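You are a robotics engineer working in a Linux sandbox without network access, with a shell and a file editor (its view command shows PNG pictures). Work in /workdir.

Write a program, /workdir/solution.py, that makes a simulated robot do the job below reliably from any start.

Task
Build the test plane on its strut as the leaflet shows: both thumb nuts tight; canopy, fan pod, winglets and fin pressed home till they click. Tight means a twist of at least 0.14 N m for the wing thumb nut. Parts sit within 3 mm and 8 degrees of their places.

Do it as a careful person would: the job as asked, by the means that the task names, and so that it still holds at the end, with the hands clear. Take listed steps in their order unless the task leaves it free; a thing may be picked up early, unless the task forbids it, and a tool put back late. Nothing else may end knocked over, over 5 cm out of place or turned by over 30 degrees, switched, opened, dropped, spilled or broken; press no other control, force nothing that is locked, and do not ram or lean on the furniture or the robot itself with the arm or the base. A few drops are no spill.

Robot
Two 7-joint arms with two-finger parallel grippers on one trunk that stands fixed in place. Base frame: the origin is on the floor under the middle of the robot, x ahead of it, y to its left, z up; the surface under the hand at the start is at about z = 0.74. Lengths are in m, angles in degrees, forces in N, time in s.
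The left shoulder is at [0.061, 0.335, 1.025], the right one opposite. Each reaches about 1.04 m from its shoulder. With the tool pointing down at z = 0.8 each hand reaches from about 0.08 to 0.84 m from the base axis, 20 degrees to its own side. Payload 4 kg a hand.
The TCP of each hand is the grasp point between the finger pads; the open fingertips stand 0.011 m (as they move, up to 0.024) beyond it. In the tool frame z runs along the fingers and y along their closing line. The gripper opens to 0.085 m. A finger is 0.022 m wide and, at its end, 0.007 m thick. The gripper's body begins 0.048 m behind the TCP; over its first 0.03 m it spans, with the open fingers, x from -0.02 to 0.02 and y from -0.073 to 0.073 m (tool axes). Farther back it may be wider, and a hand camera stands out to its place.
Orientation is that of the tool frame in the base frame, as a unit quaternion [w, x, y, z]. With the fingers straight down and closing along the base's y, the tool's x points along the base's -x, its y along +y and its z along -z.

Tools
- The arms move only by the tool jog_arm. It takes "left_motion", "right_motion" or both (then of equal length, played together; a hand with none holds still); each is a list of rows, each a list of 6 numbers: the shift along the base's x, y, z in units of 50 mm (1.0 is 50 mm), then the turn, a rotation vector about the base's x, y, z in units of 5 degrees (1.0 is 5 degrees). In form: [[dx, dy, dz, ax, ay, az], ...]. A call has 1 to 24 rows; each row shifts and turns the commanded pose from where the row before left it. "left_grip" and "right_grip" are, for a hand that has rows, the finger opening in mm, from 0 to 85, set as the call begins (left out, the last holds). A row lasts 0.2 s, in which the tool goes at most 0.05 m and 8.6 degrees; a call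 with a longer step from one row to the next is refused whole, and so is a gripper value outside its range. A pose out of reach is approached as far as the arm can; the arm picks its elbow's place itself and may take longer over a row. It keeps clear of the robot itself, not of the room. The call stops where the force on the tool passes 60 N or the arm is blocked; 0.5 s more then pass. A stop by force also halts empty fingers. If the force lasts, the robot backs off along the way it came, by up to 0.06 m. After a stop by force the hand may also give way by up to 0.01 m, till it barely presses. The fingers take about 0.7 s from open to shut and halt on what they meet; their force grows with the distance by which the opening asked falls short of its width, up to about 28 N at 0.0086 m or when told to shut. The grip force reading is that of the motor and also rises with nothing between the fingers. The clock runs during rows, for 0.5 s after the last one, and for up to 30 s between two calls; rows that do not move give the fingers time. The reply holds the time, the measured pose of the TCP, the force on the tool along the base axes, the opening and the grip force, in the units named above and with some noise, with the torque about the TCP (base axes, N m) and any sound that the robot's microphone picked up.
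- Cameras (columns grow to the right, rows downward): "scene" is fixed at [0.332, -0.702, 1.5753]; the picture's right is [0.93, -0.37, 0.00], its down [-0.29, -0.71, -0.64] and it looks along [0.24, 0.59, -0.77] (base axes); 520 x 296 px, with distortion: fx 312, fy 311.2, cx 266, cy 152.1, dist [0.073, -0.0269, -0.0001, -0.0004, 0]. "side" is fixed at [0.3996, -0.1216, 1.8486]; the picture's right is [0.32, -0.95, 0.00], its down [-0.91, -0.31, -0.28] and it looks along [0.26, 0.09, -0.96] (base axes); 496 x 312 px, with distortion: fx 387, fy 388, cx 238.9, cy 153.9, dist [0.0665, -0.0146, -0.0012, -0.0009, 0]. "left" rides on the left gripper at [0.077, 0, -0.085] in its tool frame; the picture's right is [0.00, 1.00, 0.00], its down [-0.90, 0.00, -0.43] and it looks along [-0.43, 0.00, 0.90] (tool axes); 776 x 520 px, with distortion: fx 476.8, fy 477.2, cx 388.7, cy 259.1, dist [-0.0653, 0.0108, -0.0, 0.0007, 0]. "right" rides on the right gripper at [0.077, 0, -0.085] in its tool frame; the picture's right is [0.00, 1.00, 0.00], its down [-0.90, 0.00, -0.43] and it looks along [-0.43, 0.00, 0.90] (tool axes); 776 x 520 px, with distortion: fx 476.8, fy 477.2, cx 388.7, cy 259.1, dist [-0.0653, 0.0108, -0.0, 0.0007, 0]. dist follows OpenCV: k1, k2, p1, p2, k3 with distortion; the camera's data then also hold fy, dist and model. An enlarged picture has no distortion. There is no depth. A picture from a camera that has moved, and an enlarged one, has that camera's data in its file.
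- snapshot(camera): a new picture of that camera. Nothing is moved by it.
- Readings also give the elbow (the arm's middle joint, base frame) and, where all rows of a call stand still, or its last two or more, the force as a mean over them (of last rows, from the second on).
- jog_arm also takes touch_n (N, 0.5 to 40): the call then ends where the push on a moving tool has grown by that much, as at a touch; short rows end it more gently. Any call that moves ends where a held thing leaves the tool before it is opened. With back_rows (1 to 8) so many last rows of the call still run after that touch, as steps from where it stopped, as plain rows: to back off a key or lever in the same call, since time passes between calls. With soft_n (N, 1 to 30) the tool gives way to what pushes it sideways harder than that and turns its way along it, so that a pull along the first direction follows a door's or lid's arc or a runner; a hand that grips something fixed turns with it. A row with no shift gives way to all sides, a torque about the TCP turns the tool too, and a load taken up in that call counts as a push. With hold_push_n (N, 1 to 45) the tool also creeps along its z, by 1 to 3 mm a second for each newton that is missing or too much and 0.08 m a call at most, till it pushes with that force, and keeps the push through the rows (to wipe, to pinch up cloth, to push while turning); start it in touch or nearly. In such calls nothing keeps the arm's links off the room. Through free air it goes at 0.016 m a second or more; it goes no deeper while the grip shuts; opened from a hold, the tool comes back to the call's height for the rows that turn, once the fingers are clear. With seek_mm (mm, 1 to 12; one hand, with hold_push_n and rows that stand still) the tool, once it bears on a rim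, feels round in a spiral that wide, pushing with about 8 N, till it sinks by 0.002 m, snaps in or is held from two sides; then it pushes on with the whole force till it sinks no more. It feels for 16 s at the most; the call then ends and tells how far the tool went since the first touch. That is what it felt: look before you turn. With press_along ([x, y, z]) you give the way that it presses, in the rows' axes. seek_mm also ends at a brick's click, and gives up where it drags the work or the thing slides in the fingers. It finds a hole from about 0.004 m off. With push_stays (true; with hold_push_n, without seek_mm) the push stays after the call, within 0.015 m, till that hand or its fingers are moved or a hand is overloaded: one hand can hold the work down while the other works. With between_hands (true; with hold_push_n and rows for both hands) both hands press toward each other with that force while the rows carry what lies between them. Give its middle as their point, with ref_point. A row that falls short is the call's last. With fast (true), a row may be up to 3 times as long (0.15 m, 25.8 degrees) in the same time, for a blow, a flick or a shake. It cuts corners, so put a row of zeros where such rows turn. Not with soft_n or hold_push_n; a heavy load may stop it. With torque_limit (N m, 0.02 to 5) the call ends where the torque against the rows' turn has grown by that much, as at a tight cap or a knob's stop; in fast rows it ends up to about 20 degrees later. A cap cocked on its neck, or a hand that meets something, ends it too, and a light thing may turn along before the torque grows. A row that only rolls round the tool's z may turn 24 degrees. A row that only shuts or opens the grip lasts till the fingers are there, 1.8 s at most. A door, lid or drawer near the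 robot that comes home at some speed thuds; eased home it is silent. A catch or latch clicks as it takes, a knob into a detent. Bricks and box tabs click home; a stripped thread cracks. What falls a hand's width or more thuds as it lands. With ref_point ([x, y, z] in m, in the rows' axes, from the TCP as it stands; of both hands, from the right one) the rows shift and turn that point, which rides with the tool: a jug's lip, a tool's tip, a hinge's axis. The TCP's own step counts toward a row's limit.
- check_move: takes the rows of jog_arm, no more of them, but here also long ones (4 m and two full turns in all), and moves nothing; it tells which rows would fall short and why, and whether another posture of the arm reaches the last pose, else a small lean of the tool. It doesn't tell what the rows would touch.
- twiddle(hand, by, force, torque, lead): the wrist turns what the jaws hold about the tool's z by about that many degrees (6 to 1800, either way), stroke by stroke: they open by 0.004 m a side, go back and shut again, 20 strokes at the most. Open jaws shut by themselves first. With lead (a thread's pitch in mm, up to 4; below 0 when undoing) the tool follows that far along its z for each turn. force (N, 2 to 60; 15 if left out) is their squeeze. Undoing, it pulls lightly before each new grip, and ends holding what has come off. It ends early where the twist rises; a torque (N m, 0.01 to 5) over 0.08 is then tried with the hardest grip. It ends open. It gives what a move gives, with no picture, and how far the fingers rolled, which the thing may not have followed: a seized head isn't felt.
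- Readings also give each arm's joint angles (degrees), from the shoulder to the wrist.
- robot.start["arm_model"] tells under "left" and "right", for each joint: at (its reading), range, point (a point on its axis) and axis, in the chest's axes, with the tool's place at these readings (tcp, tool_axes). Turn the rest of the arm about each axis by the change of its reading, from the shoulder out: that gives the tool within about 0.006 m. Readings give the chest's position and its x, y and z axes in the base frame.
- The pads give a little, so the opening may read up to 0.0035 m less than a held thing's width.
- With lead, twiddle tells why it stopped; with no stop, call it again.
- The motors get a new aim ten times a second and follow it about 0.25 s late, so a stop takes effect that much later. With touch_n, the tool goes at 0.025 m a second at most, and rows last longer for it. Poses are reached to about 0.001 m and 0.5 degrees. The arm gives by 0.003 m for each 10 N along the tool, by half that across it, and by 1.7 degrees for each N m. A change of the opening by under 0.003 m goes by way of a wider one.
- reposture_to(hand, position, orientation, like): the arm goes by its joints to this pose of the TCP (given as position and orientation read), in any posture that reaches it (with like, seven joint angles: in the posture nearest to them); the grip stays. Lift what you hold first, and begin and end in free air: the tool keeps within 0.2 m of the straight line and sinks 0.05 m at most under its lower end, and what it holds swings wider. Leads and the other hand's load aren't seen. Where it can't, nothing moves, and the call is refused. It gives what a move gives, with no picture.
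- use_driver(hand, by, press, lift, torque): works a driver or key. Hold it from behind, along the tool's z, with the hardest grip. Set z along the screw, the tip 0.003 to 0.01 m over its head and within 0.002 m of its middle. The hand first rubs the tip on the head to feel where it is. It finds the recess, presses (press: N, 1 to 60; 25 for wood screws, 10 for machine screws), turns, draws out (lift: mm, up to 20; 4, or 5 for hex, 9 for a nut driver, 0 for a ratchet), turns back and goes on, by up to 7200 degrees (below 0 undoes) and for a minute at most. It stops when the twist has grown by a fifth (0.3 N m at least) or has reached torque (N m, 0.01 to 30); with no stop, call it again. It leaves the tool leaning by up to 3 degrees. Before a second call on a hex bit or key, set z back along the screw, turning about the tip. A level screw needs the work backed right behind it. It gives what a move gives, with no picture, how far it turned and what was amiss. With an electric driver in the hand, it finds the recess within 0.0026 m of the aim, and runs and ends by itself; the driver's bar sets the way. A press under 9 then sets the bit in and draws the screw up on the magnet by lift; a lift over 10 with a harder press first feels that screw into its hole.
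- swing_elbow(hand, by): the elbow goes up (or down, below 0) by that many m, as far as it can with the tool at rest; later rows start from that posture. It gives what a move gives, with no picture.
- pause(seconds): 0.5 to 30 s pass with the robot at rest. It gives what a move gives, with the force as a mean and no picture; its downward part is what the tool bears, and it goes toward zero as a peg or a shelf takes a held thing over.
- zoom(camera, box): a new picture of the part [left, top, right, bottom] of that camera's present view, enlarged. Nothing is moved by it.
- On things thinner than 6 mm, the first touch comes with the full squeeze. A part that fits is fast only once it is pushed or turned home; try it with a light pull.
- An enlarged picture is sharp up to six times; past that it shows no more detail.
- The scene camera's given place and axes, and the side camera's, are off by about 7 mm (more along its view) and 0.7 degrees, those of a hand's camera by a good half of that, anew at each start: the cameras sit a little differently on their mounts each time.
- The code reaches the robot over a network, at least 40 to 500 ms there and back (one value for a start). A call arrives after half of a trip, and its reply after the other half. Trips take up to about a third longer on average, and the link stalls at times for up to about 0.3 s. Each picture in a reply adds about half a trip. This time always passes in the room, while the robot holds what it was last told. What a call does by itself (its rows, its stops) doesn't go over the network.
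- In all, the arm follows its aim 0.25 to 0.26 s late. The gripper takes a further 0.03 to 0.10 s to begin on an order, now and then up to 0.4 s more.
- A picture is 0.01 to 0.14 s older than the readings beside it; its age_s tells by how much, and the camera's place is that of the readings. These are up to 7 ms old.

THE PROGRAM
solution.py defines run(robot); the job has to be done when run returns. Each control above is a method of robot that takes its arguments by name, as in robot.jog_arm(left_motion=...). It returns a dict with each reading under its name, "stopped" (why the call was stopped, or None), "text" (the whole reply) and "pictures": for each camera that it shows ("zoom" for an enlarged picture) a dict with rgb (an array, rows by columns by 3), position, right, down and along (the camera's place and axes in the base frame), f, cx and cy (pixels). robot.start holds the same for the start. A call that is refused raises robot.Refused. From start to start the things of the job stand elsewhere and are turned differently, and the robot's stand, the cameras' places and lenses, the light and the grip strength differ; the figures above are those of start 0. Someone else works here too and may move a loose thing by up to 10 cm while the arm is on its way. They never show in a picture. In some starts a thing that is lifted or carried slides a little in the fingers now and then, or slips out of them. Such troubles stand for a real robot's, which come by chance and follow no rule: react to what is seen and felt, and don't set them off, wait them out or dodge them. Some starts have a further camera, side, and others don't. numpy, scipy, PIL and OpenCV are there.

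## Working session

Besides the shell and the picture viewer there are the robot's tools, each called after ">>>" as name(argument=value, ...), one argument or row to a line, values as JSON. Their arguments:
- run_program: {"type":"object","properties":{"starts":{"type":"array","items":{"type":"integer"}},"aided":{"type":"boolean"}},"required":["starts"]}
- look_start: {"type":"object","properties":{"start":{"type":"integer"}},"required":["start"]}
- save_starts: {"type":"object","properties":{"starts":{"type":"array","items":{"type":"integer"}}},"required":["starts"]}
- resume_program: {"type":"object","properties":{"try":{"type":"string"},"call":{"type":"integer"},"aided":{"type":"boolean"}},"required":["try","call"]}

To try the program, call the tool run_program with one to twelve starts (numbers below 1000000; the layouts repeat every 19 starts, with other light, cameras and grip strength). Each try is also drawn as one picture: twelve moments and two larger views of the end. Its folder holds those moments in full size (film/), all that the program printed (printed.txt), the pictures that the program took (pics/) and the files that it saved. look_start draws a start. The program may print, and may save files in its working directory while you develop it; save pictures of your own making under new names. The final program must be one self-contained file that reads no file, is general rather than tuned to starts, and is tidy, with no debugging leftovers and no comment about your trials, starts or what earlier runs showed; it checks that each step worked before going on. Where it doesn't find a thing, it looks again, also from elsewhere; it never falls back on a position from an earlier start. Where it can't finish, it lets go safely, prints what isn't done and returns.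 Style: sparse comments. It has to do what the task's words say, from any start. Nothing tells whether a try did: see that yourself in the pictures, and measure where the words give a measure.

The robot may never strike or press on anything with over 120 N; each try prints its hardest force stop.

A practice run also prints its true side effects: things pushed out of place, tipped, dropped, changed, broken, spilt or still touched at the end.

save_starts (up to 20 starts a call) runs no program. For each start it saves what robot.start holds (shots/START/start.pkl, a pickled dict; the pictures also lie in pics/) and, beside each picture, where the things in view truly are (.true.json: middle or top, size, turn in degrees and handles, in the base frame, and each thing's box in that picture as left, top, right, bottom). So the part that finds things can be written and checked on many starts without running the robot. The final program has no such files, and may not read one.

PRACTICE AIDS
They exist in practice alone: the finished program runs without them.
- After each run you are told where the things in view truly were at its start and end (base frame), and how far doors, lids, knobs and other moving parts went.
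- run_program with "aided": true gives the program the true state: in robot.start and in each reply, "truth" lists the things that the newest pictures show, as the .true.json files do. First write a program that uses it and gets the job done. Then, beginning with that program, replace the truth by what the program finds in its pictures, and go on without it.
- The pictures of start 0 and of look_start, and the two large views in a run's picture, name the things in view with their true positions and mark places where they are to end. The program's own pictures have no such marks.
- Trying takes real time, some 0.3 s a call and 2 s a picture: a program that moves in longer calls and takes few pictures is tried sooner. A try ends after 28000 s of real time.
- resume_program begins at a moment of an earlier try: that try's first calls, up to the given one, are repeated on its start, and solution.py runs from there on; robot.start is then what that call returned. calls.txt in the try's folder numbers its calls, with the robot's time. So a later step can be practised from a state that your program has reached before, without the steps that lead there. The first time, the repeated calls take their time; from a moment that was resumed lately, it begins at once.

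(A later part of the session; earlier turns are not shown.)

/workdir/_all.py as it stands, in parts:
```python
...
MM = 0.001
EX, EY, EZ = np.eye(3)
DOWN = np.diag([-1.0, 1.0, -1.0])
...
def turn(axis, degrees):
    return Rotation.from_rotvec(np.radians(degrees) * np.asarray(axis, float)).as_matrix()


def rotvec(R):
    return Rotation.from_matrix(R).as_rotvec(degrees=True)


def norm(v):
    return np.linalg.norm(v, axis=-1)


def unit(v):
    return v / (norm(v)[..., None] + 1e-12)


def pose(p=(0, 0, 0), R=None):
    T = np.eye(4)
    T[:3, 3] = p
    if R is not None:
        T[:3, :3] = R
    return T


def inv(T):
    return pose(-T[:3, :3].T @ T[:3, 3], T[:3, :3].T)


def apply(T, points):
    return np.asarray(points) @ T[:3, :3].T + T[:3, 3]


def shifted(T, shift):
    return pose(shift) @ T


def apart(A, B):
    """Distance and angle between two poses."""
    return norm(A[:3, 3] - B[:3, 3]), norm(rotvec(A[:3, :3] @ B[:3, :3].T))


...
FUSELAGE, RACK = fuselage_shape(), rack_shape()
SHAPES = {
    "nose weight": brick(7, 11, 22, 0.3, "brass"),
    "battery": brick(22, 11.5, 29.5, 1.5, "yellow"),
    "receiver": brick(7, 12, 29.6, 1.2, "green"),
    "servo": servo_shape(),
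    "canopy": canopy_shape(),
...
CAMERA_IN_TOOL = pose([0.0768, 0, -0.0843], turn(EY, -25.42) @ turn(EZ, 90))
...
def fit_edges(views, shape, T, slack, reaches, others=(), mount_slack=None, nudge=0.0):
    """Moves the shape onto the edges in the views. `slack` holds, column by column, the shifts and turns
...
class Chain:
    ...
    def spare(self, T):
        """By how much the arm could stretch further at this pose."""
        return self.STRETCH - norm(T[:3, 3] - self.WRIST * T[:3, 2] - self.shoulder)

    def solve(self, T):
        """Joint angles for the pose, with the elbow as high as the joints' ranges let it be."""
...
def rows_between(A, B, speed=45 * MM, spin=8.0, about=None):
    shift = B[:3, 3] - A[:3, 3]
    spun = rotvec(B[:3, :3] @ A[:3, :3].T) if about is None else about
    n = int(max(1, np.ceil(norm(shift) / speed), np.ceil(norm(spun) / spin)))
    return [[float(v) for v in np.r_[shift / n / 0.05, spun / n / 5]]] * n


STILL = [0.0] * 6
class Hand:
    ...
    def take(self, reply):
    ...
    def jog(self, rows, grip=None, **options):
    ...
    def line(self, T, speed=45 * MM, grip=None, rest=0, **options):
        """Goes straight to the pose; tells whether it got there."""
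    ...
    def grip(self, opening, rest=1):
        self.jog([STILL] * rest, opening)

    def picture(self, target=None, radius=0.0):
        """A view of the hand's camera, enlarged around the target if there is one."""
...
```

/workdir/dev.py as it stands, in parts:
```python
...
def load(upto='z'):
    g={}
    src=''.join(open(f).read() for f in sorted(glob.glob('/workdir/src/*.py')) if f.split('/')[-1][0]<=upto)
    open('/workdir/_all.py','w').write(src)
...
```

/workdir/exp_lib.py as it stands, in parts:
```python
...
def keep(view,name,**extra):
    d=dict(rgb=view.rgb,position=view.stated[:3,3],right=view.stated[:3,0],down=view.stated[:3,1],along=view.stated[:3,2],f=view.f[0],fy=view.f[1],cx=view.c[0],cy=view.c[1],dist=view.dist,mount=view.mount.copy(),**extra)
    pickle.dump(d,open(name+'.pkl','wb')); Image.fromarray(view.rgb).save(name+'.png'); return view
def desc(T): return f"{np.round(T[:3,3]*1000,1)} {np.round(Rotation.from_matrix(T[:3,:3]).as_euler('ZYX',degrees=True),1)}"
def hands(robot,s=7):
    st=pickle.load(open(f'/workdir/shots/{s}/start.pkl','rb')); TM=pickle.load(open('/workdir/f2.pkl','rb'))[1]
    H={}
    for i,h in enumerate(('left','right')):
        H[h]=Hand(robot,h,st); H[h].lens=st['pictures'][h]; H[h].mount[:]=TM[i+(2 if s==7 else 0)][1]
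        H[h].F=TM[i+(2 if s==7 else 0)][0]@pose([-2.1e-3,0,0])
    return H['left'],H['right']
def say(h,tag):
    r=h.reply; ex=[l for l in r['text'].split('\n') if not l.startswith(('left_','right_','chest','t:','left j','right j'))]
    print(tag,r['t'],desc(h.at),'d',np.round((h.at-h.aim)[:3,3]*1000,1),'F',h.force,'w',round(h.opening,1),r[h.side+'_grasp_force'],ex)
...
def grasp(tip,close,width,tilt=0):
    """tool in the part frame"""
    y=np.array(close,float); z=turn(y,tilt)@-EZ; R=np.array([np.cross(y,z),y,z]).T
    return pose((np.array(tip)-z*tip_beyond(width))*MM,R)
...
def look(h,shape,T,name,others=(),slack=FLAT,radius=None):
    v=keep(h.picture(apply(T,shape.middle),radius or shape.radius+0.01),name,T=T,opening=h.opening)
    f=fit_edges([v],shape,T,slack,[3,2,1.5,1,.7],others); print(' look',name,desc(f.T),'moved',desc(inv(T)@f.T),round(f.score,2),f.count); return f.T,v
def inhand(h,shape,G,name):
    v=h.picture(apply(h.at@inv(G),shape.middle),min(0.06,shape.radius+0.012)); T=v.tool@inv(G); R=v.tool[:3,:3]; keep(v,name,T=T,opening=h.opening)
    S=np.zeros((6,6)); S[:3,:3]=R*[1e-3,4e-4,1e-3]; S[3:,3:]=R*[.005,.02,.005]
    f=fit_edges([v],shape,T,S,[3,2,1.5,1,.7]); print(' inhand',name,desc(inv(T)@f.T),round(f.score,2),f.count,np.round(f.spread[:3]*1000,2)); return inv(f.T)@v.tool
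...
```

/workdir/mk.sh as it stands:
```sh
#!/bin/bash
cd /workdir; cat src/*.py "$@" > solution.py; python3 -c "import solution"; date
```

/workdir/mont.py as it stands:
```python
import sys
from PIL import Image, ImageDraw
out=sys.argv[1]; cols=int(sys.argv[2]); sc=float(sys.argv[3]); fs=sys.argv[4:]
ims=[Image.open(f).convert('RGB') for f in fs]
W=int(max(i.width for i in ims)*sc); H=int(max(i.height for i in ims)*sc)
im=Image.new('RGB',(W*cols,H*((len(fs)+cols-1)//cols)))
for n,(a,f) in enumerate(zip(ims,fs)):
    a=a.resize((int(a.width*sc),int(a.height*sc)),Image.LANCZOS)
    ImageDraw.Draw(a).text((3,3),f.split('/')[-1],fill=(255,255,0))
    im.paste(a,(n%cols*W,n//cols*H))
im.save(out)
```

```bash
cd /workdir && cat >> exp_lib.py <<'EOF'

def true_pose(robot,name,k=0):
    st=robot.start
    ts=[t for t in st['truth'] if name in t['name']]
    return ts[k]
def best_grasp(hs,T,goals,tip,close,width,tilts=(0,5,-5,10,-10,15,-15,20,-20,25,-25,30,-30),over=0.035):
    for tilt in tilts:
        for h in hs:
            for goal in goals:
                for s in (1,-1):
                    G=grasp(tip,s*np.array(close,float),width,s*tilt)
                    Ps=[shifted(T@G,[0,0,0.03]),shifted(h.F@goal@G,[0,0,over])]
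                    if all(h.chain.spare(P)>0.006 for P in Ps):
                        qs=[h.chain.solve(P) for P in Ps]
                        if all(q is not None and abs(q[6])<2.8 for q in qs): print('grasp',h.side,tilt,s,np.degrees([q[6] for q in qs]).round()); return h,goal,G
def clamp(h,T,spare=0.008):
    T=T.copy()
    while h.chain.spare(T)<spare:
        w=T[:3,3]-h.chain.WRIST*T[:3,2]-h.chain.shoulder; w[2]=0; T[:3,3]-=0.002*unit(w)
    return T
def fly(h,T,grip=None,z=0.96):
    A=clamp(h,shifted(h.aim,[0,0,max(0,z-h.aim[2,3])])); B=clamp(h,shifted(T,[0,0,max(0,z-T[2,3])])); T=clamp(h,T,0.003)
    q=h.chain.solve(B)
    d=np.degrees(q[6]-h.joints[6])
    rel=A[:3,:3].T@B[:3,:3]; sw=np.cross(EZ,rel[:,2]); ang=np.degrees(np.arcsin(min(1,norm(sw)))); sw=unit(sw)*ang
    tw=rotvec(turn(sw,-1)@rel)[2]
    sign=np.sign(h.chain.axes[6]@h.chain.tool[:3,2])
    tw+=360*np.round((sign*d-tw)/360)
    n=int(np.ceil(max(1,norm(B[:3,3]-A[:3,3])/0.042,np.hypot(abs(tw),ang)/7.8)))
    Ps=[h.aim,A]+[clamp(h,pose(A[:3,3]+(B-A)[:3,3]*u,A[:3,:3]@turn(sw,u)@turn(EZ,tw*u))) for u in np.arange(1,n+1)/n]+[T]
    rows=[r for a,b in zip(Ps,Ps[1:]) for r in rows_between(a,b,0.048,8.4)]
    h.jog(rows+[STILL],grip); h.aim=T
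    dd=apart(h.at,T)
    if dd[0]>0.003 or dd[1]>2: say(h,'SHORT'); h.aim=h.at
def pick(h,shape,T,G,width,name,extra=14,others=(),lift=0.04,hover=0.05,touch=False):
    fly(h,shifted(T@G,[0,0,hover]),width+extra)
    T,v=look(h,shape,T,name+'_look',others)
    h.line(shifted(T@G,[0,0,0.015])); h.line(T@G,8*MM,rest=1); say(h,'at'); h.grip(0); say(h,'shut')
    G=inv(T)@h.at
    h.line(clamp(h,shifted(h.aim,[0,0,lift]),0.003),10*MM,rest=3); say(h,'lifted')
    return inhand(h,shape,G,name+'_held')
def sight(h,shape,G,goal,name,others=()):
    v=h.picture(apply(h.F@goal,[0,0,0.01]),0.06); keep(v,name,opening=h.opening)
    f=fit_edges([v],FUSELAGE,h.F,np.array([1e-3,1e-3,5e-4,1e-5,1e-5,.003]),[2,1.5,1,.7],[(shape,v.tool@inv(G))]+list(others))
    print(' sight',desc(inv(h.F)@f.T),round(f.score,2),f.count,np.round(f.spread[:3]*1000,2)); return f.T
def at_plane(h,G,tag):
    say(h,tag); print('     part in plane frame',desc(inv(h.F)@h.at@inv(G)))
EOF
cat > e2.py <<'EOF'
def P(x,y,z,yaw=0): return pose(np.array([x,y,z])*MM,turn(EZ,yaw))
def run(robot):
    L,R=hands(robot)
    L.line(pose([0.35,0.5,1.05],DOWN))
    jobs=[('nose weight',P(724,-563,740,15),127.35,[0,0,15],22,(0,180),5.3),
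          ('battery',P(599,-507,740,41),93.05,[0,0,22],23,(0,180),5.3),
          ('receiver',P(527,-279,740,83),58.8,[0,0,22],24,(0,180),5.3),
          ('servo',P(713,-211,740,179),-56.35,[3,0,18],11.8,(0,),0),
          ('servo',P(706,-303,740,264),-92.4,[3,0,18],11.8,(0,),0)]
    for i,(name,T,x,tip,w,yaws,rim) in enumerate(jobs):
        S=SHAPES[name]; print('==',name)
        h,goal,G=best_grasp([R],T,[P(x,0,rim,a) for a in yaws],tip,EY,w)
        G=pick(h,S,T,G,w,f'{i}')
        fly(h,shifted(h.F@goal@G,[0,0,0.015]))
        G=inhand(h,S,G,f'{i}_held2')
        F=sight(h,S,G,goal,f'{i}_sight')
        h.line(shifted(F@goal@G,[0,0,-0.025]),4*MM,touch_n=6); at_plane(h,G,'down')
        h.grip(w+8); at_plane(h,G,'open')
        h.line(clamp(h,shifted(h.aim,[0,0,0.04])),rest=1)
        look(h,S,F@goal@P(0,0,-15),f'{i}_in',[(FUSELAGE,F)],np.array([1e-3,1e-3,4e-3,1e-3,1e-3,.02]))
    print(robot.start['truth'][0])
EOF
./mk.sh exp_lib.py e2.py
```

```text
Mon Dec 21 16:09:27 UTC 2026
```

>>> run_program(
  starts=[7],
  aided=true,
)

```text
start 7: the program ran to its end; ended at 122 s after 75 calls; force stops 2, the hardest at 78 N; side effects: none; picture: runs/011_start7/film.png
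truly, at the start (base frame, m): nose weight middle [0.724, -0.563, 0.751], turned 15.0 degrees; flight battery middle [0.599, -0.507, 0.755], turned 41.0 degrees; receiver middle [0.527, -0.279, 0.755], turned 83.0 degrees; tail servo middle [0.713, -0.211, 0.755], turned -1.0 degrees; tail servo middle [0.706, -0.303, 0.755], turned 84.0 degrees; main wing middle [0.675, 0.155, 0.766], turned -90.0 degrees; tailplane middle [0.649, 0.258, 0.756], turned -93.0 degrees; aerial middle [0.765, -0.385, 0.776], turned -90.0 degrees; canopy middle [0.415, -0.043, 0.752], turned 137.0 degrees; fan pod middle [0.513, -0.529, 0.763], turned -102.0 degrees; tail fin middle [0.635, -0.387, 0.779], turned -90.0 degrees; wing thumb nut middle [0.561, -0.091, 0.746], turned -27.0 degrees; wing thumb nut middle [0.77, -0.17, 0.746], turned 55.0 degrees; winglet middle [0.68, -0.388, 0.77], turned -90.0 degrees; winglet middle [0.723, -0.388, 0.77], turned -90.0 degrees
truly, at the end (base frame, m): nose weight middle [0.762, -0.623, 0.751], turned 10.0 degrees; flight battery middle [0.675, -0.017, 0.821], turned 90.0 degrees; receiver middle [0.675, -0.052, 0.821], turned 91.0 degrees; tail servo middle [0.675, -0.166, 0.82], turned -90.0 degrees; tail servo middle [0.706, -0.303, 0.755], turned 84.0 degrees; main wing middle [0.675, 0.155, 0.766], turned -90.0 degrees; tailplane middle [0.649, 0.258, 0.756], turned -93.0 degrees; aerial middle [0.765, -0.385, 0.776], turned -90.0 degrees; canopy middle [0.415, -0.043, 0.752], turned 137.0 degrees; fan pod middle [0.513, -0.529, 0.763], turned -102.0 degrees; tail fin middle [0.635, -0.387, 0.779], turned -90.0 degrees; wing thumb nut middle [0.561, -0.091, 0.746], turned -27.0 degrees; wing thumb nut middle [0.77, -0.17, 0.746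], turned 55.0 degrees; winglet middle [0.68, -0.388, 0.77], turned -90.0 degrees; winglet middle [0.723, -0.388, 0.77], turned -90.0 degrees; leaflet middle [0.966, -0.119, 0.873], turned -91.0 degrees
ne, as far along as the tool got"]
     part in plane frame [-56.8  -1.  -13.9] [-0.1 -0.3  0.3]
open 94.0 [ 675.5 -162.4  847. ] [-89.7  -0.5 179.8] d [-0.1 -0.3 -0.2] F [ 0.02 -0.15  0.45] w 20.0 0.2 ['the left upper arm leant on something, up to 10 N', 'stops so far: 1']
     part in plane frame [-57.1  -0.9 -14.1] [-0.1 -0.3  0.3]
 look 3_in [ 675.3 -165.3  804.8] [90.4 -0.  -0. ] moved [-0.3 -0.5  0.7] [ 0.1 -0.  -0. ] 0.83 190
== servo
grasp right 0 1 [  82. -102.]
SHORT 102.4 [ 704.3 -307.1  843.8] [ 84.   -0.2 179.8] d [-1.4 -1.1 11.1] F [-1.4 -0.6 13.1] w 26.6 1.9 ['the left upper arm leant on something, up to 13 N', 'stops so far: 1']
 look 4_look [ 705.4 -302.8  740. ] [-95.4   0.    0. ] moved [-0.1 -0.6 -0. ] [0.6 0.  0. ] 0.91 221
at 105.8 [ 709.1 -308.6  841.9] [  84.5   -0.5 -179.2] d [0. 0. 0.] F [-0.4  0.5  2.5] w 40.7 2.9 ['the left upper arm leant on something, up to 12 N', 'stops so far: 3, the hardest at 78 N', 'stopped in row 7 (right hand): the force on the tool passed its limit at 69 N (the readings are from after the stop); the commanded pose is now the measured one']
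shut 106.8 [ 709.2 -308.5  841.3] [  84.5   -0.3 -180. ] d [ 0.1  0.1 -0.6] F [-0.77  0.16  1.78] w 0.2 29.3 ['the left upper arm leant on something, up to 8 N', 'stops so far: 3, the hardest at 78 N']
lifted 109.0 [ 709.3 -309.9  881.2] [  84.5   -0.3 -180. ] d [ 0.1 -0.9 -0.5] F [0.03 0.09 0.21] w 0.2 29.5 ['the left upper arm leant on something, up to 6 N', 'stops so far: 3, the hardest at 78 N']
 inhand 4_held [0.6 0.1 0.2] [0. 0. 0.] 0.21 221 [0.17 0.37 0.94]
 inhand 4_held2 [-0.2 -0.5 -0.1] [-0.1 -0.1  0. ] 0.43 221 [0.13 0.47 0.87]
 sight [0.3 0.2 0. ] [ 0. -0.  0.] 0.76 92 [0.13 0.21 0.31]
down 119.5 [ 670.1 -194.7  895.5] [-9.000e+01 -1.000e-01  1.794e+02] d [0.1 0.8 0.3] F [ 0.2  1.3 -1.1] w 0.2 29.2 ['the left upper arm leant on something, up to 6 N', 'stops so far: 3, the hardest at 78 N']
     part in plane frame [-90.3   1.  -24.7] [-0.2 -0.3  0.6]
open 120.4 [ 670.1 -194.9  895.3] [-9.000e+01 -1.000e-01  1.794e+02] d [0.1 0.6 0.1] F [-0.14  0.24  0.11] w 20.1 0.2 ['the left upper arm leant on something, up to 5 N', 'stops so far: 3, the hardest at 78 N']
     part in plane frame [-90.5   1.  -24.9] [-0.2 -0.3  0.6]
 look 4_in [ 673.6 -200.7  802.9] [90.3 -0.  -0. ] moved [ 0.1  1.1 -1. ] [ 0.1 -0.  -0. ] 0.4 151
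{'name': 'nose weight', 'centre': [0.724, -0.563, 0.751], 'size': [0.014, 0.022, 0.022], 'yaw': 15.0, 'tilt': 0, 'foot_top_z': [0.74, 0.762]}
```

```bash
cd /workdir && cat runs/011_start7/printed.txt; ls runs/011_start7
```

```text
== nose weight
grasp right 0 1 [-146. -119.]
 look 0_look [ 723.9 -562.3  740. ] [15.3 -0.  -0. ] moved [0.1 0.7 0. ] [ 0.3 -0.  -0. ] 0.91 103
at 20.0 [ 721.3 -562.9  776.1] [-1.647e+02 -1.000e-01  1.799e+02] d [0. 0. 0.] F [-1.5  0.5 -0.6] w 36.3 0.0 ['the left upper arm leant on something, up to 8 N', 'stops so far: 1']
shut 21.2 [ 721.4 -563.1  775.8] [-164.7   -0.4 -179.8] d [ 0.1 -0.2 -0.3] F [-0.08 -0.15  0.41] w 0.1 30.1 ['the left upper arm leant on something, up to 7 N', 'stops so far: 1']
lifted 23.3 [ 721.6 -563.7  815.5] [-164.7   -0.4 -179.8] d [ 0.2 -0.6 -0.4] F [-0.23  0.33 -0.02] w 0.1 29.2 ['the left upper arm leant on something, up to 7 N', 'stops so far: 1']
 inhand 0_held [0. 0. 0.] [-0. -0.  0.] 0.0 22 [0.97 0.47 1.  ]
 inhand 0_held2 [-0.3 -0.  -0.2] [-0.   0.1 -0. ] 0.3 24 [0.31 0.64 0.89]
 sight [-0.6  0.3 -0. ] [ 0. -0. -0.] 0.59 138 [0.27 0.25 0.42]
down 32.0 [674.4  14.8 849.9] [ -89.7   -0.4 -179.8] d [0. 0. 0.] F [0.  0.  0.2] w 0.1 29.3 ['the left upper arm leant on something, up to 8 N', 'stops so far: 1', "stopped in row 9 (right hand): the force on the tool changed by as much as was asked; the commanded pose now lies on the row's line, as far along as the tool got"]
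     part in plane frame [125.9  -0.5  -4.9] [ 0.1  0.1 -0.1]
open 33.2 [673.4  15.2 850. ] [ -89.7   -0.4 -179.8] d [-1.   0.4  0.1] F [0.06 0.26 0.18] w 30.2 0.1 ['the left upper arm leant on something, up to 7 N', 'stops so far: 1']
     part in plane frame [126.3   0.5  -4.8] [ 0.1  0.1 -0.1]
 look 0_in [673.7  18.1 810.9] [90.2  0.   0. ] moved [ 0.2 -0.1  1.8] [-0.  0.  0.] 0.62 65
== battery
grasp right 0 1 [-121. -117.]
 look 1_look [ 599.1 -506.4  740. ] [40.9 -0.   0. ] moved [ 0.5  0.4 -0. ] [-0.1 -0.   0. ] 0.95 147
at 41.7 [ 599.6 -507.5  786. ] [-1.389e+02  1.000e-01  1.798e+02] d [ 0.3 -0.7 -0.3] F [ 0.2 -0.3 -0.2] w 36.7 0.0 ['the left upper arm leant on something, up to 9 N', 'stops so far: 1']
shut 42.7 [ 600.2 -506.6  786.2] [-1.394e+02  1.000e-01  1.799e+02] d [ 0.9  0.2 -0.1] F [ 0.11 -0.15  0.64] w 22.8 36.6 ['the left upper arm leant on something, up to 8 N', 'stops so far: 1']
lifted 44.9 [ 599.9 -507.6  827.3] [-1.394e+02  1.000e-01  1.798e+02] d [ 0.4 -0.6  0.7] F [-0.09  0.09 -0.53] w 22.8 36.9 ['the left upper arm leant on something, up to 9 N', 'stops so far: 1']
 inhand 1_held [ 0.2 -0.9 -0.3] [ 0.1 -0.2  0. ] 0.95 113 [0.19 0.16 0.34]
 inhand 1_held2 [-0.3  0.1 -0.7] [ 0.  -0.2 -0. ] 0.71 115 [0.13 0.35 0.46]
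 sight [-0.7 -0.7  0.1] [ 0. -0.  0.] 0.78 140 [0.22 0.15 0.4 ]
down 52.2 [675.2 -16.  872.3] [-9.040e+01 -1.000e-01 -1.798e+02] d [0. 0. 0.] F [-0.8 -0.7 -0.4] w 22.8 36.4 ['the left upper arm leant on something, up to 9 N', 'stops so far: 1', "stopped in row 6 (right hand): the force on the tool changed by as much as was asked; the commanded pose now lies on the row's line, as far along as the tool got"]
     part in plane frame [91.9 -1.4  6.2] [-0.2 -0.1 -0.3]
open 53.2 [675.9 -15.5 872.6] [ -90.4   -0.4 -179.9] d [0.7 0.5 0.3] F [-0.08  0.1   0.05] w 30.6 0.0 ['the left upper arm leant on something, up to 10 N', 'stops so far: 1']
     part in plane frame [92.1 -2.   6.5] [-0.2  0.2 -0.1]
 look 1_in [674.4 -16.4 806.9] [90.3 -0.  -0. ] moved [-0.   0.4 -2.3] [ 0. -0. -0.] 0.92 107
== receiver
grasp right 0 1 [-103. -114.]
 look 2_look [ 526.4 -278.3  740. ] [83.4 -0.  -0. ] moved [0.6 0.7 0. ] [ 0.4 -0.  -0. ] 0.92 110
at 60.5 [ 527.3 -278.1  786.6] [-96.3  -0.  179.8] d [0.6 0.2 0.1] F [ 0.  -0.6  0.2] w 38.3 0.1 ['the left upper arm leant on something, up to 10 N', 'stops so far: 1']
shut 61.5 [ 527.3 -278.4  787.8] [-9.630e+01  1.000e-01  1.799e+02] d [ 0.6 -0.1  1.3] F [ 0.23 -0.15  0.85] w 24.1 36.5 ['the left upper arm leant on something, up to 9 N', 'stops so far: 1']
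lifted 63.7 [ 526.3 -278.2  826.9] [-9.630e+01  1.000e-01  1.799e+02] d [-0.3  0.   0.3] F [-0.12  0.07  0.09] w 24.1 37.3 ['the left upper arm leant on something, up to 10 N', 'stops so far: 1']
 inhand 2_held [ 0.2 -0.1 -0.3] [ 0.  -0.3 -0. ] 0.6 80 [0.38 0.46 0.71]
 inhand 2_held2 [ 0.  -0.6 -0.1] [ 0.  -0.4 -0. ] 0.83 82 [0.21 0.43 0.65]
 sight [-0.5 -0.5  0.1] [ 0. -0. -0.] 0.73 257 [0.1  0.12 0.23]
down 71.2 [675.3 -50.3 853.7] [-89.7  -0.5 179.8] d [0. 0. 0.] F [-1.1  0.3  0.4] w 24.1 37.0 ['the left upper arm leant on something, up to 10 N', 'stops so far: 1', "stopped in row 10 (right hand): the force on the tool changed by as much as was asked; the commanded pose now lies on the row's line, as far along as the tool got"]
     part in plane frame [ 58.2  -0.8 -13.4] [-0.2 -0.1  0. ]
open 72.2 [675.3 -50.6 853.7] [-89.7  -0.5 179.8] d [ 0.  -0.3  0. ] F [-0.03  0.06  0.12] w 32.1 0.0 ['the left upper arm leant on something, up to 8 N', 'stops so far: 1']
     part in plane frame [ 57.9  -0.8 -13.4] [-0.2 -0.1  0. ]
 look 2_in [675.2 -51.1 806.5] [90.6 -0.  -0. ] moved [-0.6 -0.5 -2.7] [ 0.3 -0.  -0. ] 0.95 68
== servo
grasp right 0 1 [ -11. -105.]
 look 3_look [ 712.2 -210.2  740.1] [179.1  -0.    0. ] moved [ 0.8 -0.8  0.1] [ 0.1 -0.   0. ] 0.9 222
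at 80.9 [ 709.  -209.6  782.5] [  -0.7   -0.3 -179.9] d [-0.1  0.4 -0.2] F [ 1.5 -0.1 -0.1] w 26.1 0.3 ['the left upper arm leant on something, up to 10 N', 'stops so far: 1']
shut 82.7 [ 709.  -210.   782.5] [  -0.7   -0.2 -179.9] d [-0.1 -0.  -0.2] F [0.02 0.01 0.41] w 12.2 36.3 ['the left upper arm leant on something, up to 10 N', 'stops so far: 1']
lifted 84.9 [ 707.4 -209.7  822.2] [  -0.7   -0.2 -179.9] d [-1.2  0.2 -0.4] F [-0.02  0.   -0.04] w 12.2 37.0 ['the left upper arm leant on something, up to 11 N', 'stops so far: 1']
 inhand 3_held [-0.2 -0.4  0.2] [ 0.  -0.4  0. ] 0.86 189 [0.33 0.08 0.54]
 inhand 3_held2 [ 0.2 -0.  -0. ] [ 0.  -0.2  0. ] 0.85 188 [0.08 0.33 0.55]
 sight [ 0.1 -0.1  0.3] [ 0. -0.  0.] 0.81 98 [0.11 0.15 0.24]
down 92.8 [ 675.6 -162.1  847.2] [-89.7  -0.5 179.8] d [0. 0. 0.] F [-0.4  0.3  0.3] w 12.2 36.6 ['the left upper arm leant on something, up to 12 N', 'stops so far: 1', "stopped in row 10 (right hand): the force on the tool changed by as much as was asked; the commanded pose now lies on the row's line, as far along as the tool got"]
     part in plane frame [-56.8  -1.  -13.9] [-0.1 -0.3  0.3]
open 94.0 [ 675.5 -162.4  847. ] [-89.7  -0.5 179.8] d [-0.1 -0.3 -0.2] F [ 0.02 -0.15  0.45] w 20.0 0.2 ['the left upper arm leant on something, up to 10 N', 'stops so far: 1']
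     part in plane frame [-57.1  -0.9 -14.1] [-0.1 -0.3  0.3]
 look 3_in [ 675.3 -165.3  804.8] [90.4 -0.  -0. ] moved [-0.3 -0.5  0.7] [ 0.1 -0.  -0. ] 0.83 190
== servo
grasp right 0 1 [  82. -102.]
SHORT 102.4 [ 704.3 -307.1  843.8] [ 84.   -0.2 179.8] d [-1.4 -1.1 11.1] F [-1.4 -0.6 13.1] w 26.6 1.9 ['the left upper arm leant on something, up to 13 N', 'stops so far: 1']
 look 4_look [ 705.4 -302.8  740. ] [-95.4   0.    0. ] moved [-0.1 -0.6 -0. ] [0.6 0.  0. ] 0.91 221
at 105.8 [ 709.1 -308.6  841.9] [  84.5   -0.5 -179.2] d [0. 0. 0.] F [-0.4  0.5  2.5] w 40.7 2.9 ['the left upper arm leant on something, up to 12 N', 'stops so far: 3, the hardest at 78 N', 'stopped in row 7 (right hand): the force on the tool passed its limit at 69 N (the readings are from after the stop); the commanded pose is now the measured one']
shut 106.8 [ 709.2 -308.5  841.3] [  84.5   -0.3 -180. ] d [ 0.1  0.1 -0.6] F [-0.77  0.16  1.78] w 0.2 29.3 ['the left upper arm leant on something, up to 8 N', 'stops so far: 3, the hardest at 78 N']
lifted 109.0 [ 709.3 -309.9  881.2] [  84.5   -0.3 -180. ] d [ 0.1 -0.9 -0.5] F [0.03 0.09 0.21] w 0.2 29.5 ['the left upper arm leant on something, up to 6 N', 'stops so far: 3, the hardest at 78 N']
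 inhand 4_held [0.6 0.1 0.2] [0. 0. 0.] 0.21 221 [0.17 0.37 0.94]
 inhand 4_held2 [-0.2 -0.5 -0.1] [-0.1 -0.1  0. ] 0.43 221 [0.13 0.47 0.87]
 sight [0.3 0.2 0. ] [ 0. -0.  0.] 0.76 92 [0.13 0.21 0.31]
down 119.5 [ 670.1 -194.7  895.5] [-9.000e+01 -1.000e-01  1.794e+02] d [0.1 0.8 0.3] F [ 0.2  1.3 -1.1] w 0.2 29.2 ['the left upper arm leant on something, up to 6 N', 'stops so far: 3, the hardest at 78 N']
     part in plane frame [-90.3   1.  -24.7] [-0.2 -0.3  0.6]
open 120.4 [ 670.1 -194.9  895.3] [-9.000e+01 -1.000e-01  1.794e+02] d [0.1 0.6 0.1] F [-0.14  0.24  0.11] w 20.1 0.2 ['the left upper arm leant on something, up to 5 N', 'stops so far: 3, the hardest at 78 N']
     part in plane frame [-90.5   1.  -24.9] [-0.2 -0.3  0.6]
 look 4_in [ 673.6 -200.7  802.9] [90.3 -0.  -0. ] moved [ 0.1  1.1 -1. ] [ 0.1 -0.  -0. ] 0.4 151
{'name': 'nose weight', 'centre': [0.724, -0.563, 0.751], 'size': [0.014, 0.022, 0.022], 'yaw': 15.0, 'tilt': 0, 'foot_top_z': [0.74, 0.762]}
0_held.pkl
0_held.png
0_held2.pkl
0_held2.png
0_in.pkl
0_in.png
0_look.pkl
0_look.png
0_sight.pkl
0_sight.png
1_held.pkl
1_held.png
1_held2.pkl
1_held2.png
1_in.pkl
1_in.png
1_look.pkl
1_look.png
1_sight.pkl
1_sight.png
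2_held.pkl
2_held.png
2_held2.pkl
2_held2.png
2_in.pkl
2_in.png
2_look.pkl
2_look.png
2_sight.pkl
2_sight.png
3_held.pkl
3_held.png
3_held2.pkl
3_held2.png
3_in.pkl
3_in.png
3_look.pkl
3_look.png
3_sight.pkl
3_sight.png
4_held.pkl
4_held.png
4_held2.pkl
4_held2.png
4_in.pkl
4_in.png
4_look.pkl
4_look.png
4_sight.pkl
4_sight.png
calls.txt
film
film.png
pics
printed.txt
solution.py
```

View /workdir/runs/011_start7/film.png

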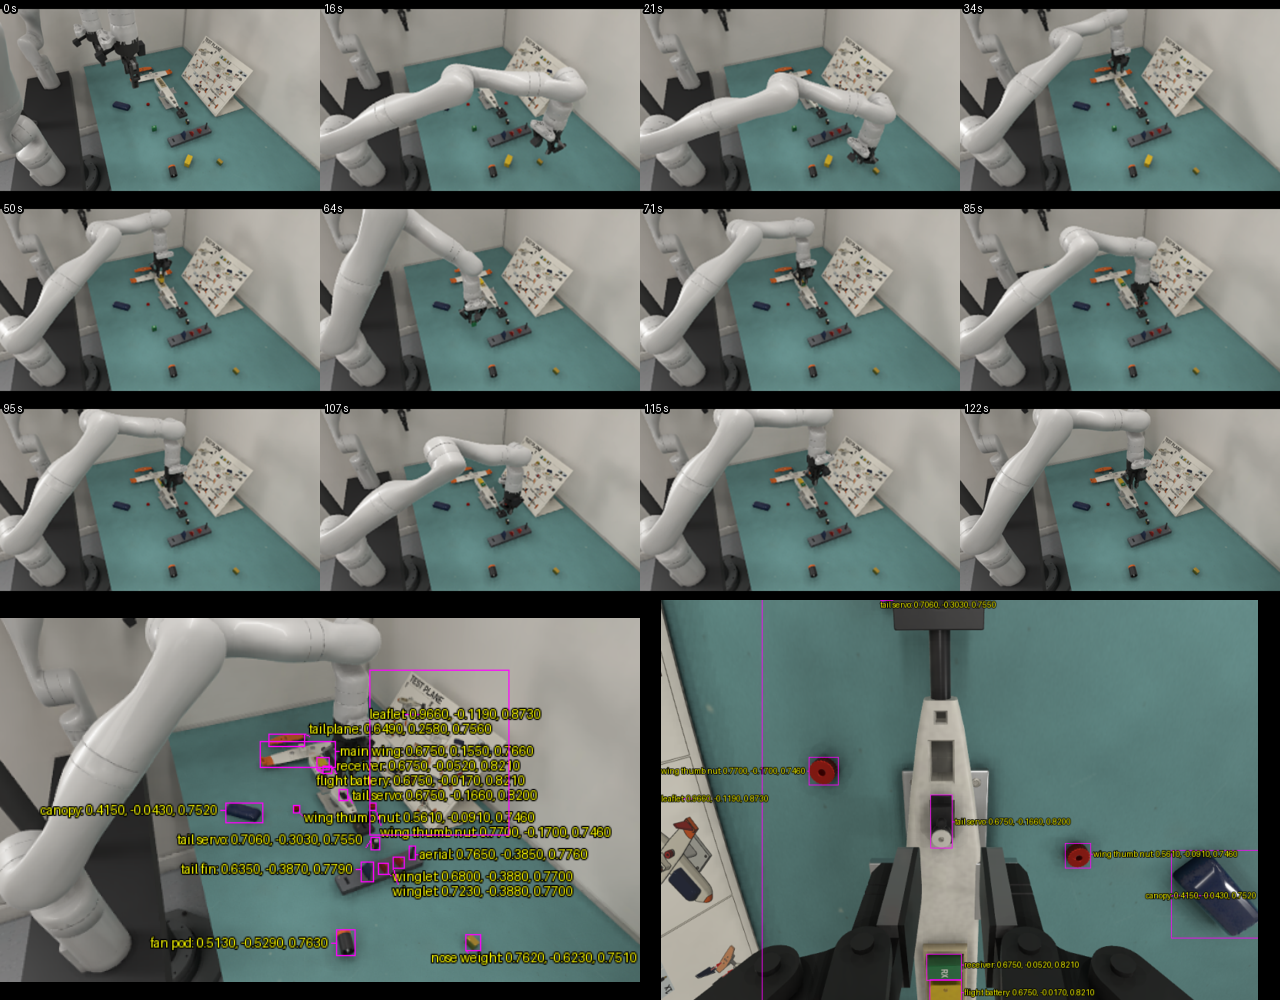

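```bash
cd /workdir && head -c 2500 runs/011_start7/calls.txt; ls runs/011_start7/film runs/011_start7/pics | head -30; python3 -c "
import pickle,numpy as np
for s in range(19):
    d=pickle.load(open(f'shots/{s}/start.pkl','rb'))
    print(s,d['left_joint angles'],d['left_elbow'],d['right_joint angles'],d['right_elbow'])
print(d['arm_model']['left'])
print(d['text'])
"
```

```text
1 4.8 s jog_arm
2 10.7 s jog_arm
3 16.0 s jog_arm
4 17.2 s jog_arm
5 17.2 s zoom
6 18.6 s jog_arm
7 20.0 s jog_arm
8 21.2 s jog_arm
9 23.3 s jog_arm
10 23.4 s zoom
11 28.8 s jog_arm
12 28.9 s zoom
13 29.3 s zoom
14 32.0 s jog_arm
15 33.2 s jog_arm
16 34.4 s jog_arm
17 34.5 s zoom
18 39.3 s jog_arm
19 39.4 s zoom
20 40.5 s jog_arm
21 41.7 s jog_arm
22 42.7 s jog_arm
23 44.9 s jog_arm
24 45.0 s zoom
25 49.7 s jog_arm
26 49.7 s zoom
27 50.2 s zoom
28 52.2 s jog_arm
29 53.2 s jog_arm
30 54.4 s jog_arm
31 54.4 s zoom
32 58.1 s jog_arm
33 58.2 s zoom
34 59.3 s jog_arm
35 60.5 s jog_arm
36 61.5 s jog_arm
37 63.7 s jog_arm
38 63.8 s zoom
39 67.5 s jog_arm
40 67.6 s zoom
41 68.0 s zoom
42 71.2 s jog_arm
43 72.2 s jog_arm
44 73.1 s jog_arm
45 73.2 s zoom
46 77.8 s jog_arm
47 77.8 s zoom
48 79.8 s jog_arm
49 80.9 s jog_arm
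50 82.7 s jog_arm
51 84.9 s jog_arm
52 84.9 s zoom
53 89.5 s jog_arm
54 89.6 s zoom
55 89.9 s zoom
56 92.8 s jog_arm
57 94.0 s jog_arm
58 95.0 s jog_arm
59 95.1 s zoom
60 100.8 s jog_arm
61 102.4 s jog_arm
62 102.4 s zoom
63 103.9 s jog_arm
64 105.8 s jog_arm
65 106.8 s jog_arm
66 109.0 s jog_arm
67 109.1 s zoom
68 114.8 s jog_arm
69 116.0 s jog_arm
70 116.1 s zoom
71 116.5 s zoom
72 119.5 s jog_arm
73 120.4 s jog_arm
74 121.4 s jog_arm
75 121.5 s zoom
runs/011_start7/film:
00_0s.png
01_16s.png
02_21s.png
03_34s.png
04_50s.png
05_64s.png
06_71s.png
07_85s.png
08_95s.png
09_107s.png
10_115s.png
11_122s.png

runs/011_start7/pics:
000_left.json
000_left.png
000_right.json
000_right.png
000_scene.json
000_scene.png
000_side.json
000_side.png
007_zoom.json
007_zoom.png
013_zoom.json
013_zoom.png
016_zoom.json
016_zoom.png
017_zoom.json
0 [11.9, 35.2, -29.0, 66.0, 16.3, 82.6, 141.5] [0.2973, 0.2878, 1.3688] [46.8, 23.2, 81.7, 83.7, -22.9, 92.5, -146.9] [0.1854, -0.2117, 1.4104]
1 [-17.1, 21.9, -59.3, 85.3, 18.8, 83.4, 137.4] [0.2014, 0.3814, 1.4187] [131.9, -45.3, 79.1, 92.4, 44.6, 96.0, 128.7] [0.2629, -0.5447, 1.3272]
2 [22.5, 8.6, 41.0, 86.2, -5.6, 87.3, -161.6] [0.124, 0.312, 1.441] [45.0, 18.9, -0.4, 71.6, 0.1, 89.5, 134.7] [0.1589, -0.2361, 1.4234]
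3 [34.5, 19.6, -12.7, 88.0, 4.4, 72.9, 132.2] [0.1784, 0.2533, 1.4237] [-53.3, 34.4, -89.9, 91.9, 34.4, 88.3, 142.2] [0.1891, -0.5246, 1.3754]
4 [3.1, 24.3, -41.1, 81.2, 15.9, 80.4, 135.8] [0.2289, 0.3259, 1.4119] [31.2, 28.7, 57.7, 80.9, -24.1, 83.3, -154.0] [0.2429, -0.2317, 1.3908]
5 [-0.7, 15.4, -33.8, 79.3, 8.5, 87.7, 147.5] [0.168, 0.3393, 1.4291] [-11.3, 27.6, -45.2, 76.9, 19.3, 83.3, 147.2] [0.2462, -0.3732, 1.4007]
6 [20.8, 23.4, -19.4, 73.0, 7.6, 84.9, 140.5] [0.2156, 0.2762, 1.4134] [15.7, 30.3, 56.3, 77.3, -25.0, 85.2, -141.2] [0.2712, -0.2801, 1.3862]
7 [30.7, 22.0, -21.7, 83.1, 8.2, 76.5, 127.2] [0.1947, 0.258, 1.4167] [-49.5, 25.7, -80.7, 80.5, 25.4, 94.5, 152.0] [0.1679, -0.4717, 1.4072]
8 [-4.4, 9.0, -27.0, 89.5, 4.1, 82.5, 157.2] [0.1224, 0.3402, 1.4424] [-40.3, 4.9, 3.1, 94.8, -0.3, 80.3, -136.6] [0.0851, -0.3574, 1.4427]
9 [28.8, 22.5, 55.0, 76.6, -18.3, 90.0, -156.0] [0.2105, 0.2578, 1.4112] [13.2, 19.8, -24.8, 71.6, 8.2, 90.3, 143.4] [0.1978, -0.3038, 1.4214]
10 [1.2, 23.8, -42.6, 81.4, 16.1, 80.9, 136.1] [0.2243, 0.3332, 1.4115] [-34.1, 33.9, -78.1, 80.5, 33.1, 91.4, 139.2] [0.2427, -0.4692, 1.3771]
11 [16.4, 21.6, -22.2, 76.0, 8.0, 83.9, 141.9] [0.2067, 0.2933, 1.4163] [-39.6, 33.0, -75.4, 91.2, 32.2, 81.1, 141.2] [0.2266, -0.4807, 1.3813]
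12 [-41.3, 26.8, -88.8, 88.7, 26.8, 90.6, 132.9] [0.1894, 0.4631, 1.4048] [-13.5, 15.2, -47.1, 82.5, 11.1, 87.0, 146.9] [0.1611, -0.362, 1.4333]
13 [0.7, 30.2, -34.8, 73.6, 16.9, 81.3, 145.6] [0.264, 0.3361, 1.3938] [-43.1, 17.4, -77.5, 89.3, 17.1, 86.8, 145.2] [0.1413, -0.4176, 1.4262]
14 [-4.6, 15.6, -38.5, 79.2, 9.6, 88.5, 146.9] [0.1702, 0.346, 1.4313] [-37.4, 31.1, -73.6, 87.0, 29.9, 84.1, 143.1] [0.221, -0.4663, 1.3873]
15 [11.8, 20.4, -27.4, 71.4, 9.2, 90.3, 142.3] [0.2043, 0.3126, 1.4161] [36.8, 28.7, 72.2, 86.1, -27.4, 85.0, -144.3] [0.2315, -0.215, 1.3938]
16 [5.4, 19.6, -33.3, 76.8, 10.6, 86.6, 142.2] [0.1984, 0.3236, 1.4212] [49.0, 22.8, 78.7, 86.9, -22.4, 88.5, -150.5] [0.1807, -0.2091, 1.4106]
17 [24.3, 39.0, -19.2, 49.4, 11.9, 93.2, 141.3] [0.3, 0.228, 1.3539] [15.9, 21.1, 54.4, 75.8, -17.0, 91.4, -143.8] [0.2129, -0.2932, 1.415]
18 [24.8, 37.0, -14.5, 45.8, 8.7, 97.9, 144.7] [0.2925, 0.2271, 1.3624] [35.4, 27.1, 68.7, 87.5, -25.3, 82.6, -145.6] [0.2255, -0.2253, 1.3967]
{'at': [24.81, 37.03, -14.46, 45.85, 8.74, 97.91, 144.74], 'range': [[-175.0, 175.0], [-126.0, 126.0], [-175.0, 175.0], [2.0, 145.0], [-175.0, 175.0], [-117.0, 117.0], [-175.0, 175.0]], 'point': [[0.06, 0.33, -0.1284], [0.0623, 0.3349, 0.0], [0.1799, 0.2875, 0.168], [0.2912, 0.2293, 0.3369], [0.4561, 0.1051, 0.3665], [0.5417, 0.0444, 0.3811], [0.5416, 0.0443, 0.2137]], 'axis': [[0.0, 0.0, -1.0], [0.4196, 0.9077, 0.0], [0.5466, -0.2527, 0.7983], [0.5873, 0.7953, -0.1504], [0.809, -0.5714, 0.1377], [0.5769, 0.8168, 0.0], [0.0001, 0.0, -1.0]], 'slides': [False, False, False, False, False, False, False], 'tcp': [0.5416, 0.0443, 0.0716], 'tool_axes': [[-1.0, -0.0004, -0.0001], [-0.0004, 1.0, 0.0], [0.0001, 0.0, -1.0]]}
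t: 0.0
left_position: [0.5416, 0.0445, 1.0965]
left_orientation: [0.0, 0.0, 1.0, 0.0]
left_ft_force: [0.1, -0.4, 0.2]
left_moment: [-0.01, -0.03, -0.03]
left_grip_width: 0.0851
left_grasp_force: 0.1
left_joint angles: [24.8, 37.0, -14.5, 45.8, 8.7, 97.9, 144.7]
left_elbow: [0.2925, 0.2271, 1.3624]
right_position: [0.4869, -0.3942, 1.0449]
right_orientation: [0.001, -0.001, 1.0, 0.0]
right_ft_force: [0.4, -0.2, 1.2]
right_moment: [0.01, 0.03, -0.02]
right_grip_width: 0.0852
right_grasp_force: 0.0
right_joint angles: [35.4, 27.1, 68.7, 87.5, -25.3, 82.6, -145.6]
right_elbow: [0.2255, -0.2253, 1.3967]
chest position: [0.0001, 0.0, 1.0248]
chest axes: [[1.0, 0.0004, 0.0], [-0.0004, 1.0, 0.0], [0.0, 0.0, 1.0]]
```

```bash
cd /workdir && python3 mont.py pics/m.png 2 1 runs/011_start7/film/00_0s.png runs/011_start7/film/01_16s.png runs/011_start7/film/03_34s.png runs/011_start7/film/11_122s.png; cat > e3.py <<'EOF'
def run(robot):
    print(robot.start['text'])
    print(robot.zoom(camera='side',box=[0,0,496,312])['text'])
    robot.snapshot(camera='left')
    robot.snapshot(camera='scene')
EOF
./mk.sh exp_lib.py e3.py
```

```text
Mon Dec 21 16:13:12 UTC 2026
```

View /workdir/pics/m.png

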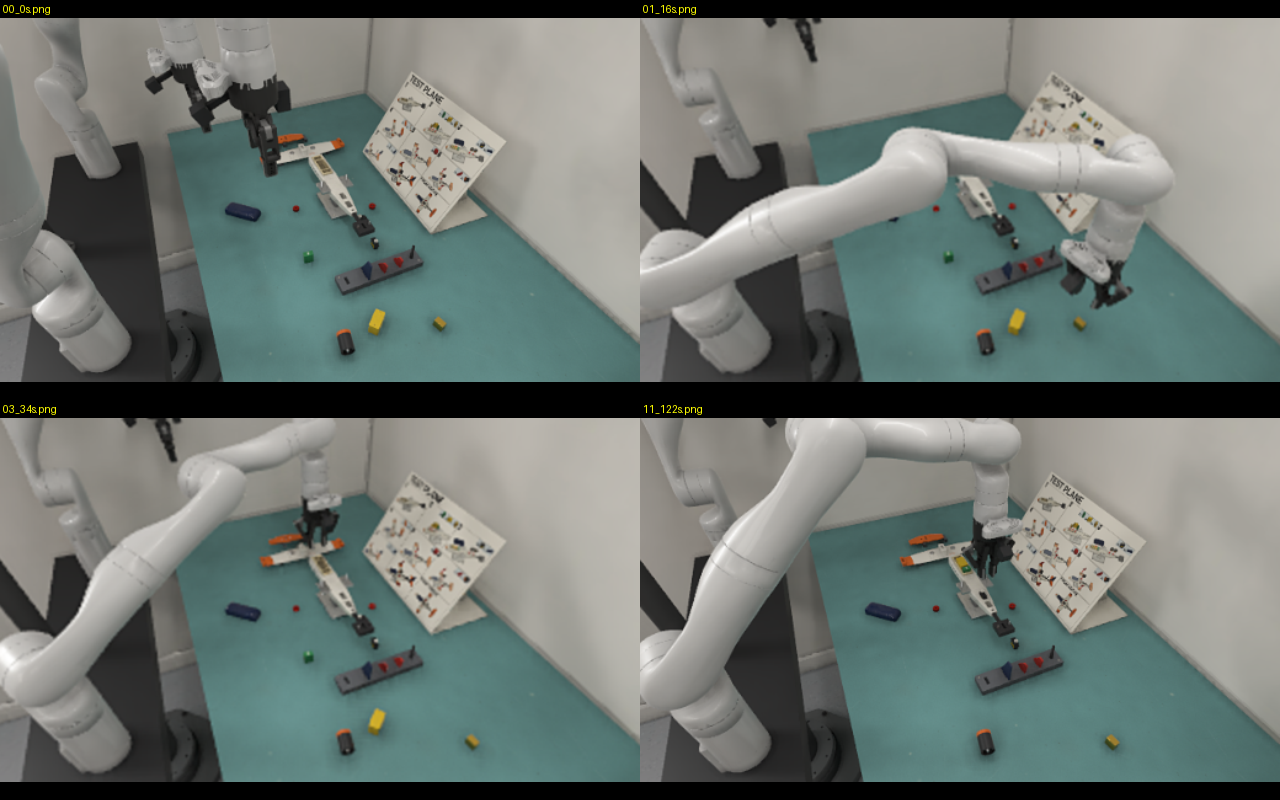

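>>> resume_program(
  try="011_start7",
  call=1,
)

```text
start 7: the program ran to its end; ended at 5 s after 3 calls; force stops 0; side effects: none; picture: runs/012_start7/film.png
truly, at the start (base frame, m): nose weight middle [0.724, -0.563, 0.751], turned 15.0 degrees; flight battery middle [0.599, -0.507, 0.755], turned 41.0 degrees; receiver middle [0.527, -0.279, 0.755], turned 83.0 degrees; tail servo middle [0.713, -0.211, 0.755], turned -1.0 degrees; tail servo middle [0.706, -0.303, 0.755], turned 84.0 degrees; main wing middle [0.675, 0.155, 0.766], turned -90.0 degrees; tailplane middle [0.649, 0.258, 0.756], turned -93.0 degrees; aerial middle [0.765, -0.385, 0.776], turned -90.0 degrees; canopy middle [0.415, -0.043, 0.752], turned 137.0 degrees; fan pod middle [0.513, -0.529, 0.763], turned -102.0 degrees; tail fin middle [0.635, -0.387, 0.779], turned -90.0 degrees; wing thumb nut middle [0.561, -0.091, 0.746], turned -27.0 degrees; wing thumb nut middle [0.77, -0.17, 0.746], turned 55.0 degrees; winglet middle [0.68, -0.388, 0.77], turned -90.0 degrees; winglet middle [0.723, -0.388, 0.77], turned -90.0 degrees
truly, at the end (base frame, m): nose weight middle [0.724, -0.563, 0.751], turned 15.0 degrees; flight battery middle [0.599, -0.507, 0.755], turned 41.0 degrees; receiver middle [0.527, -0.279, 0.755], turned 83.0 degrees; tail servo middle [0.713, -0.211, 0.755], turned -1.0 degrees; tail servo middle [0.706, -0.303, 0.755], turned 84.0 degrees; main wing middle [0.675, 0.155, 0.766], turned -90.0 degrees; tailplane middle [0.649, 0.258, 0.756], turned -93.0 degrees; aerial middle [0.765, -0.385, 0.776], turned -90.0 degrees; canopy middle [0.415, -0.043, 0.752], turned 137.0 degrees; fan pod middle [0.513, -0.529, 0.763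], turned -102.0 degrees; tail fin middle [0.635, -0.387, 0.779], turned -90.0 degrees; wing thumb nut middle [0.561, -0.091, 0.746], turned -27.0 degrees; wing thumb nut middle [0.77, -0.17, 0.746], turned 55.0 degrees; winglet middle [0.68, -0.388, 0.77], turned -90.0 degrees; winglet middle [0.723, -0.388, 0.77], turned -90.0 degrees
t: 4.8
left_position: [0.3564, 0.4074, 1.0485]
left_orientation: [0.002, -0.003, 1.0, 0.003]
left_ft_force: [-0.2, 0.1, 0.3]
left_moment: [-0.02, -0.01, -0.05]
left_grip_width: 0.0851
left_grasp_force: 0.0
left_joint angles: [-88.7, 15.2, -89.0, 104.3, 16.1, 75.8, 175.4]
left_elbow: [0.0508, 0.4318, 1.4307]
right_position: [0.4405, -0.319, 1.1248]
right_orientation: [0.0, 0.0, 1.0, 0.0]
right_ft_force: [0.4, 0.3, -0.3]
right_moment: [-0.04, 0.01, 0.01]
right_grip_width: 0.0853
right_grasp_force: 0.0
right_joint angles: [-49.5, 25.7, -80.7, 80.5, 25.4, 94.5, 152.0]
right_elbow: [0.1679, -0.4717, 1.4072]
left joints allow a turn about the tool's z of: [60.0, -360.0]
the left upper arm leant on something, up to 25 N
chest position: [0.0002, -0.0001, 1.0249]
chest axes: [[1.0, 0.0001, -0.0002], [-0.0001, 1.0, 0.0002], [0.0002, -0.0002, 1.0]]
stops so far: 1
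stopped in row 11 (left hand): the arm was blocked (upper arm on something outside); the commanded pose is now the measured one
1.02 times; it has an f, cx and cy of its own
```

```bash
cd /workdir && cat > e3.py <<'EOF'
def aim_cam(h,eye,target,up=EZ):
    z=unit(np.array(target,float)-eye); x=unit(np.cross(z,up)); y=np.cross(z,x)
    return pose(eye,np.array([x,y,z]).T)@inv(CAMERA_IN_TOOL)
def run(robot):
    L,R=hands(robot)
    for i,(eye,tg) in enumerate([((0.6,-0.1,1.3),(0.0,0.45,1.3)),((0.6,0.0,1.3),(0,0,1.3)),((0.6,-0.1,1.3),(0.1,-0.7,1.35))]):
        for up in (EZ,-EZ):
            T=aim_cam(R,np.array(eye),tg,up)
            x,y,z,w=Rotation.from_matrix(T[:3,:3]).as_quat()
            try:
                R.take(robot.reposture_to(hand='right',position=T[:3,3].tolist(),orientation=[w,x,y,z])); R.aim=R.at
            except robot.Refused as e:
                print(i,e); continue
            print(R.reply['text'])
            keep(R.picture(),f'v{i}'); break
EOF
./mk.sh exp_lib.py e3.py
```

```text
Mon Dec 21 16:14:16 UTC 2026
```

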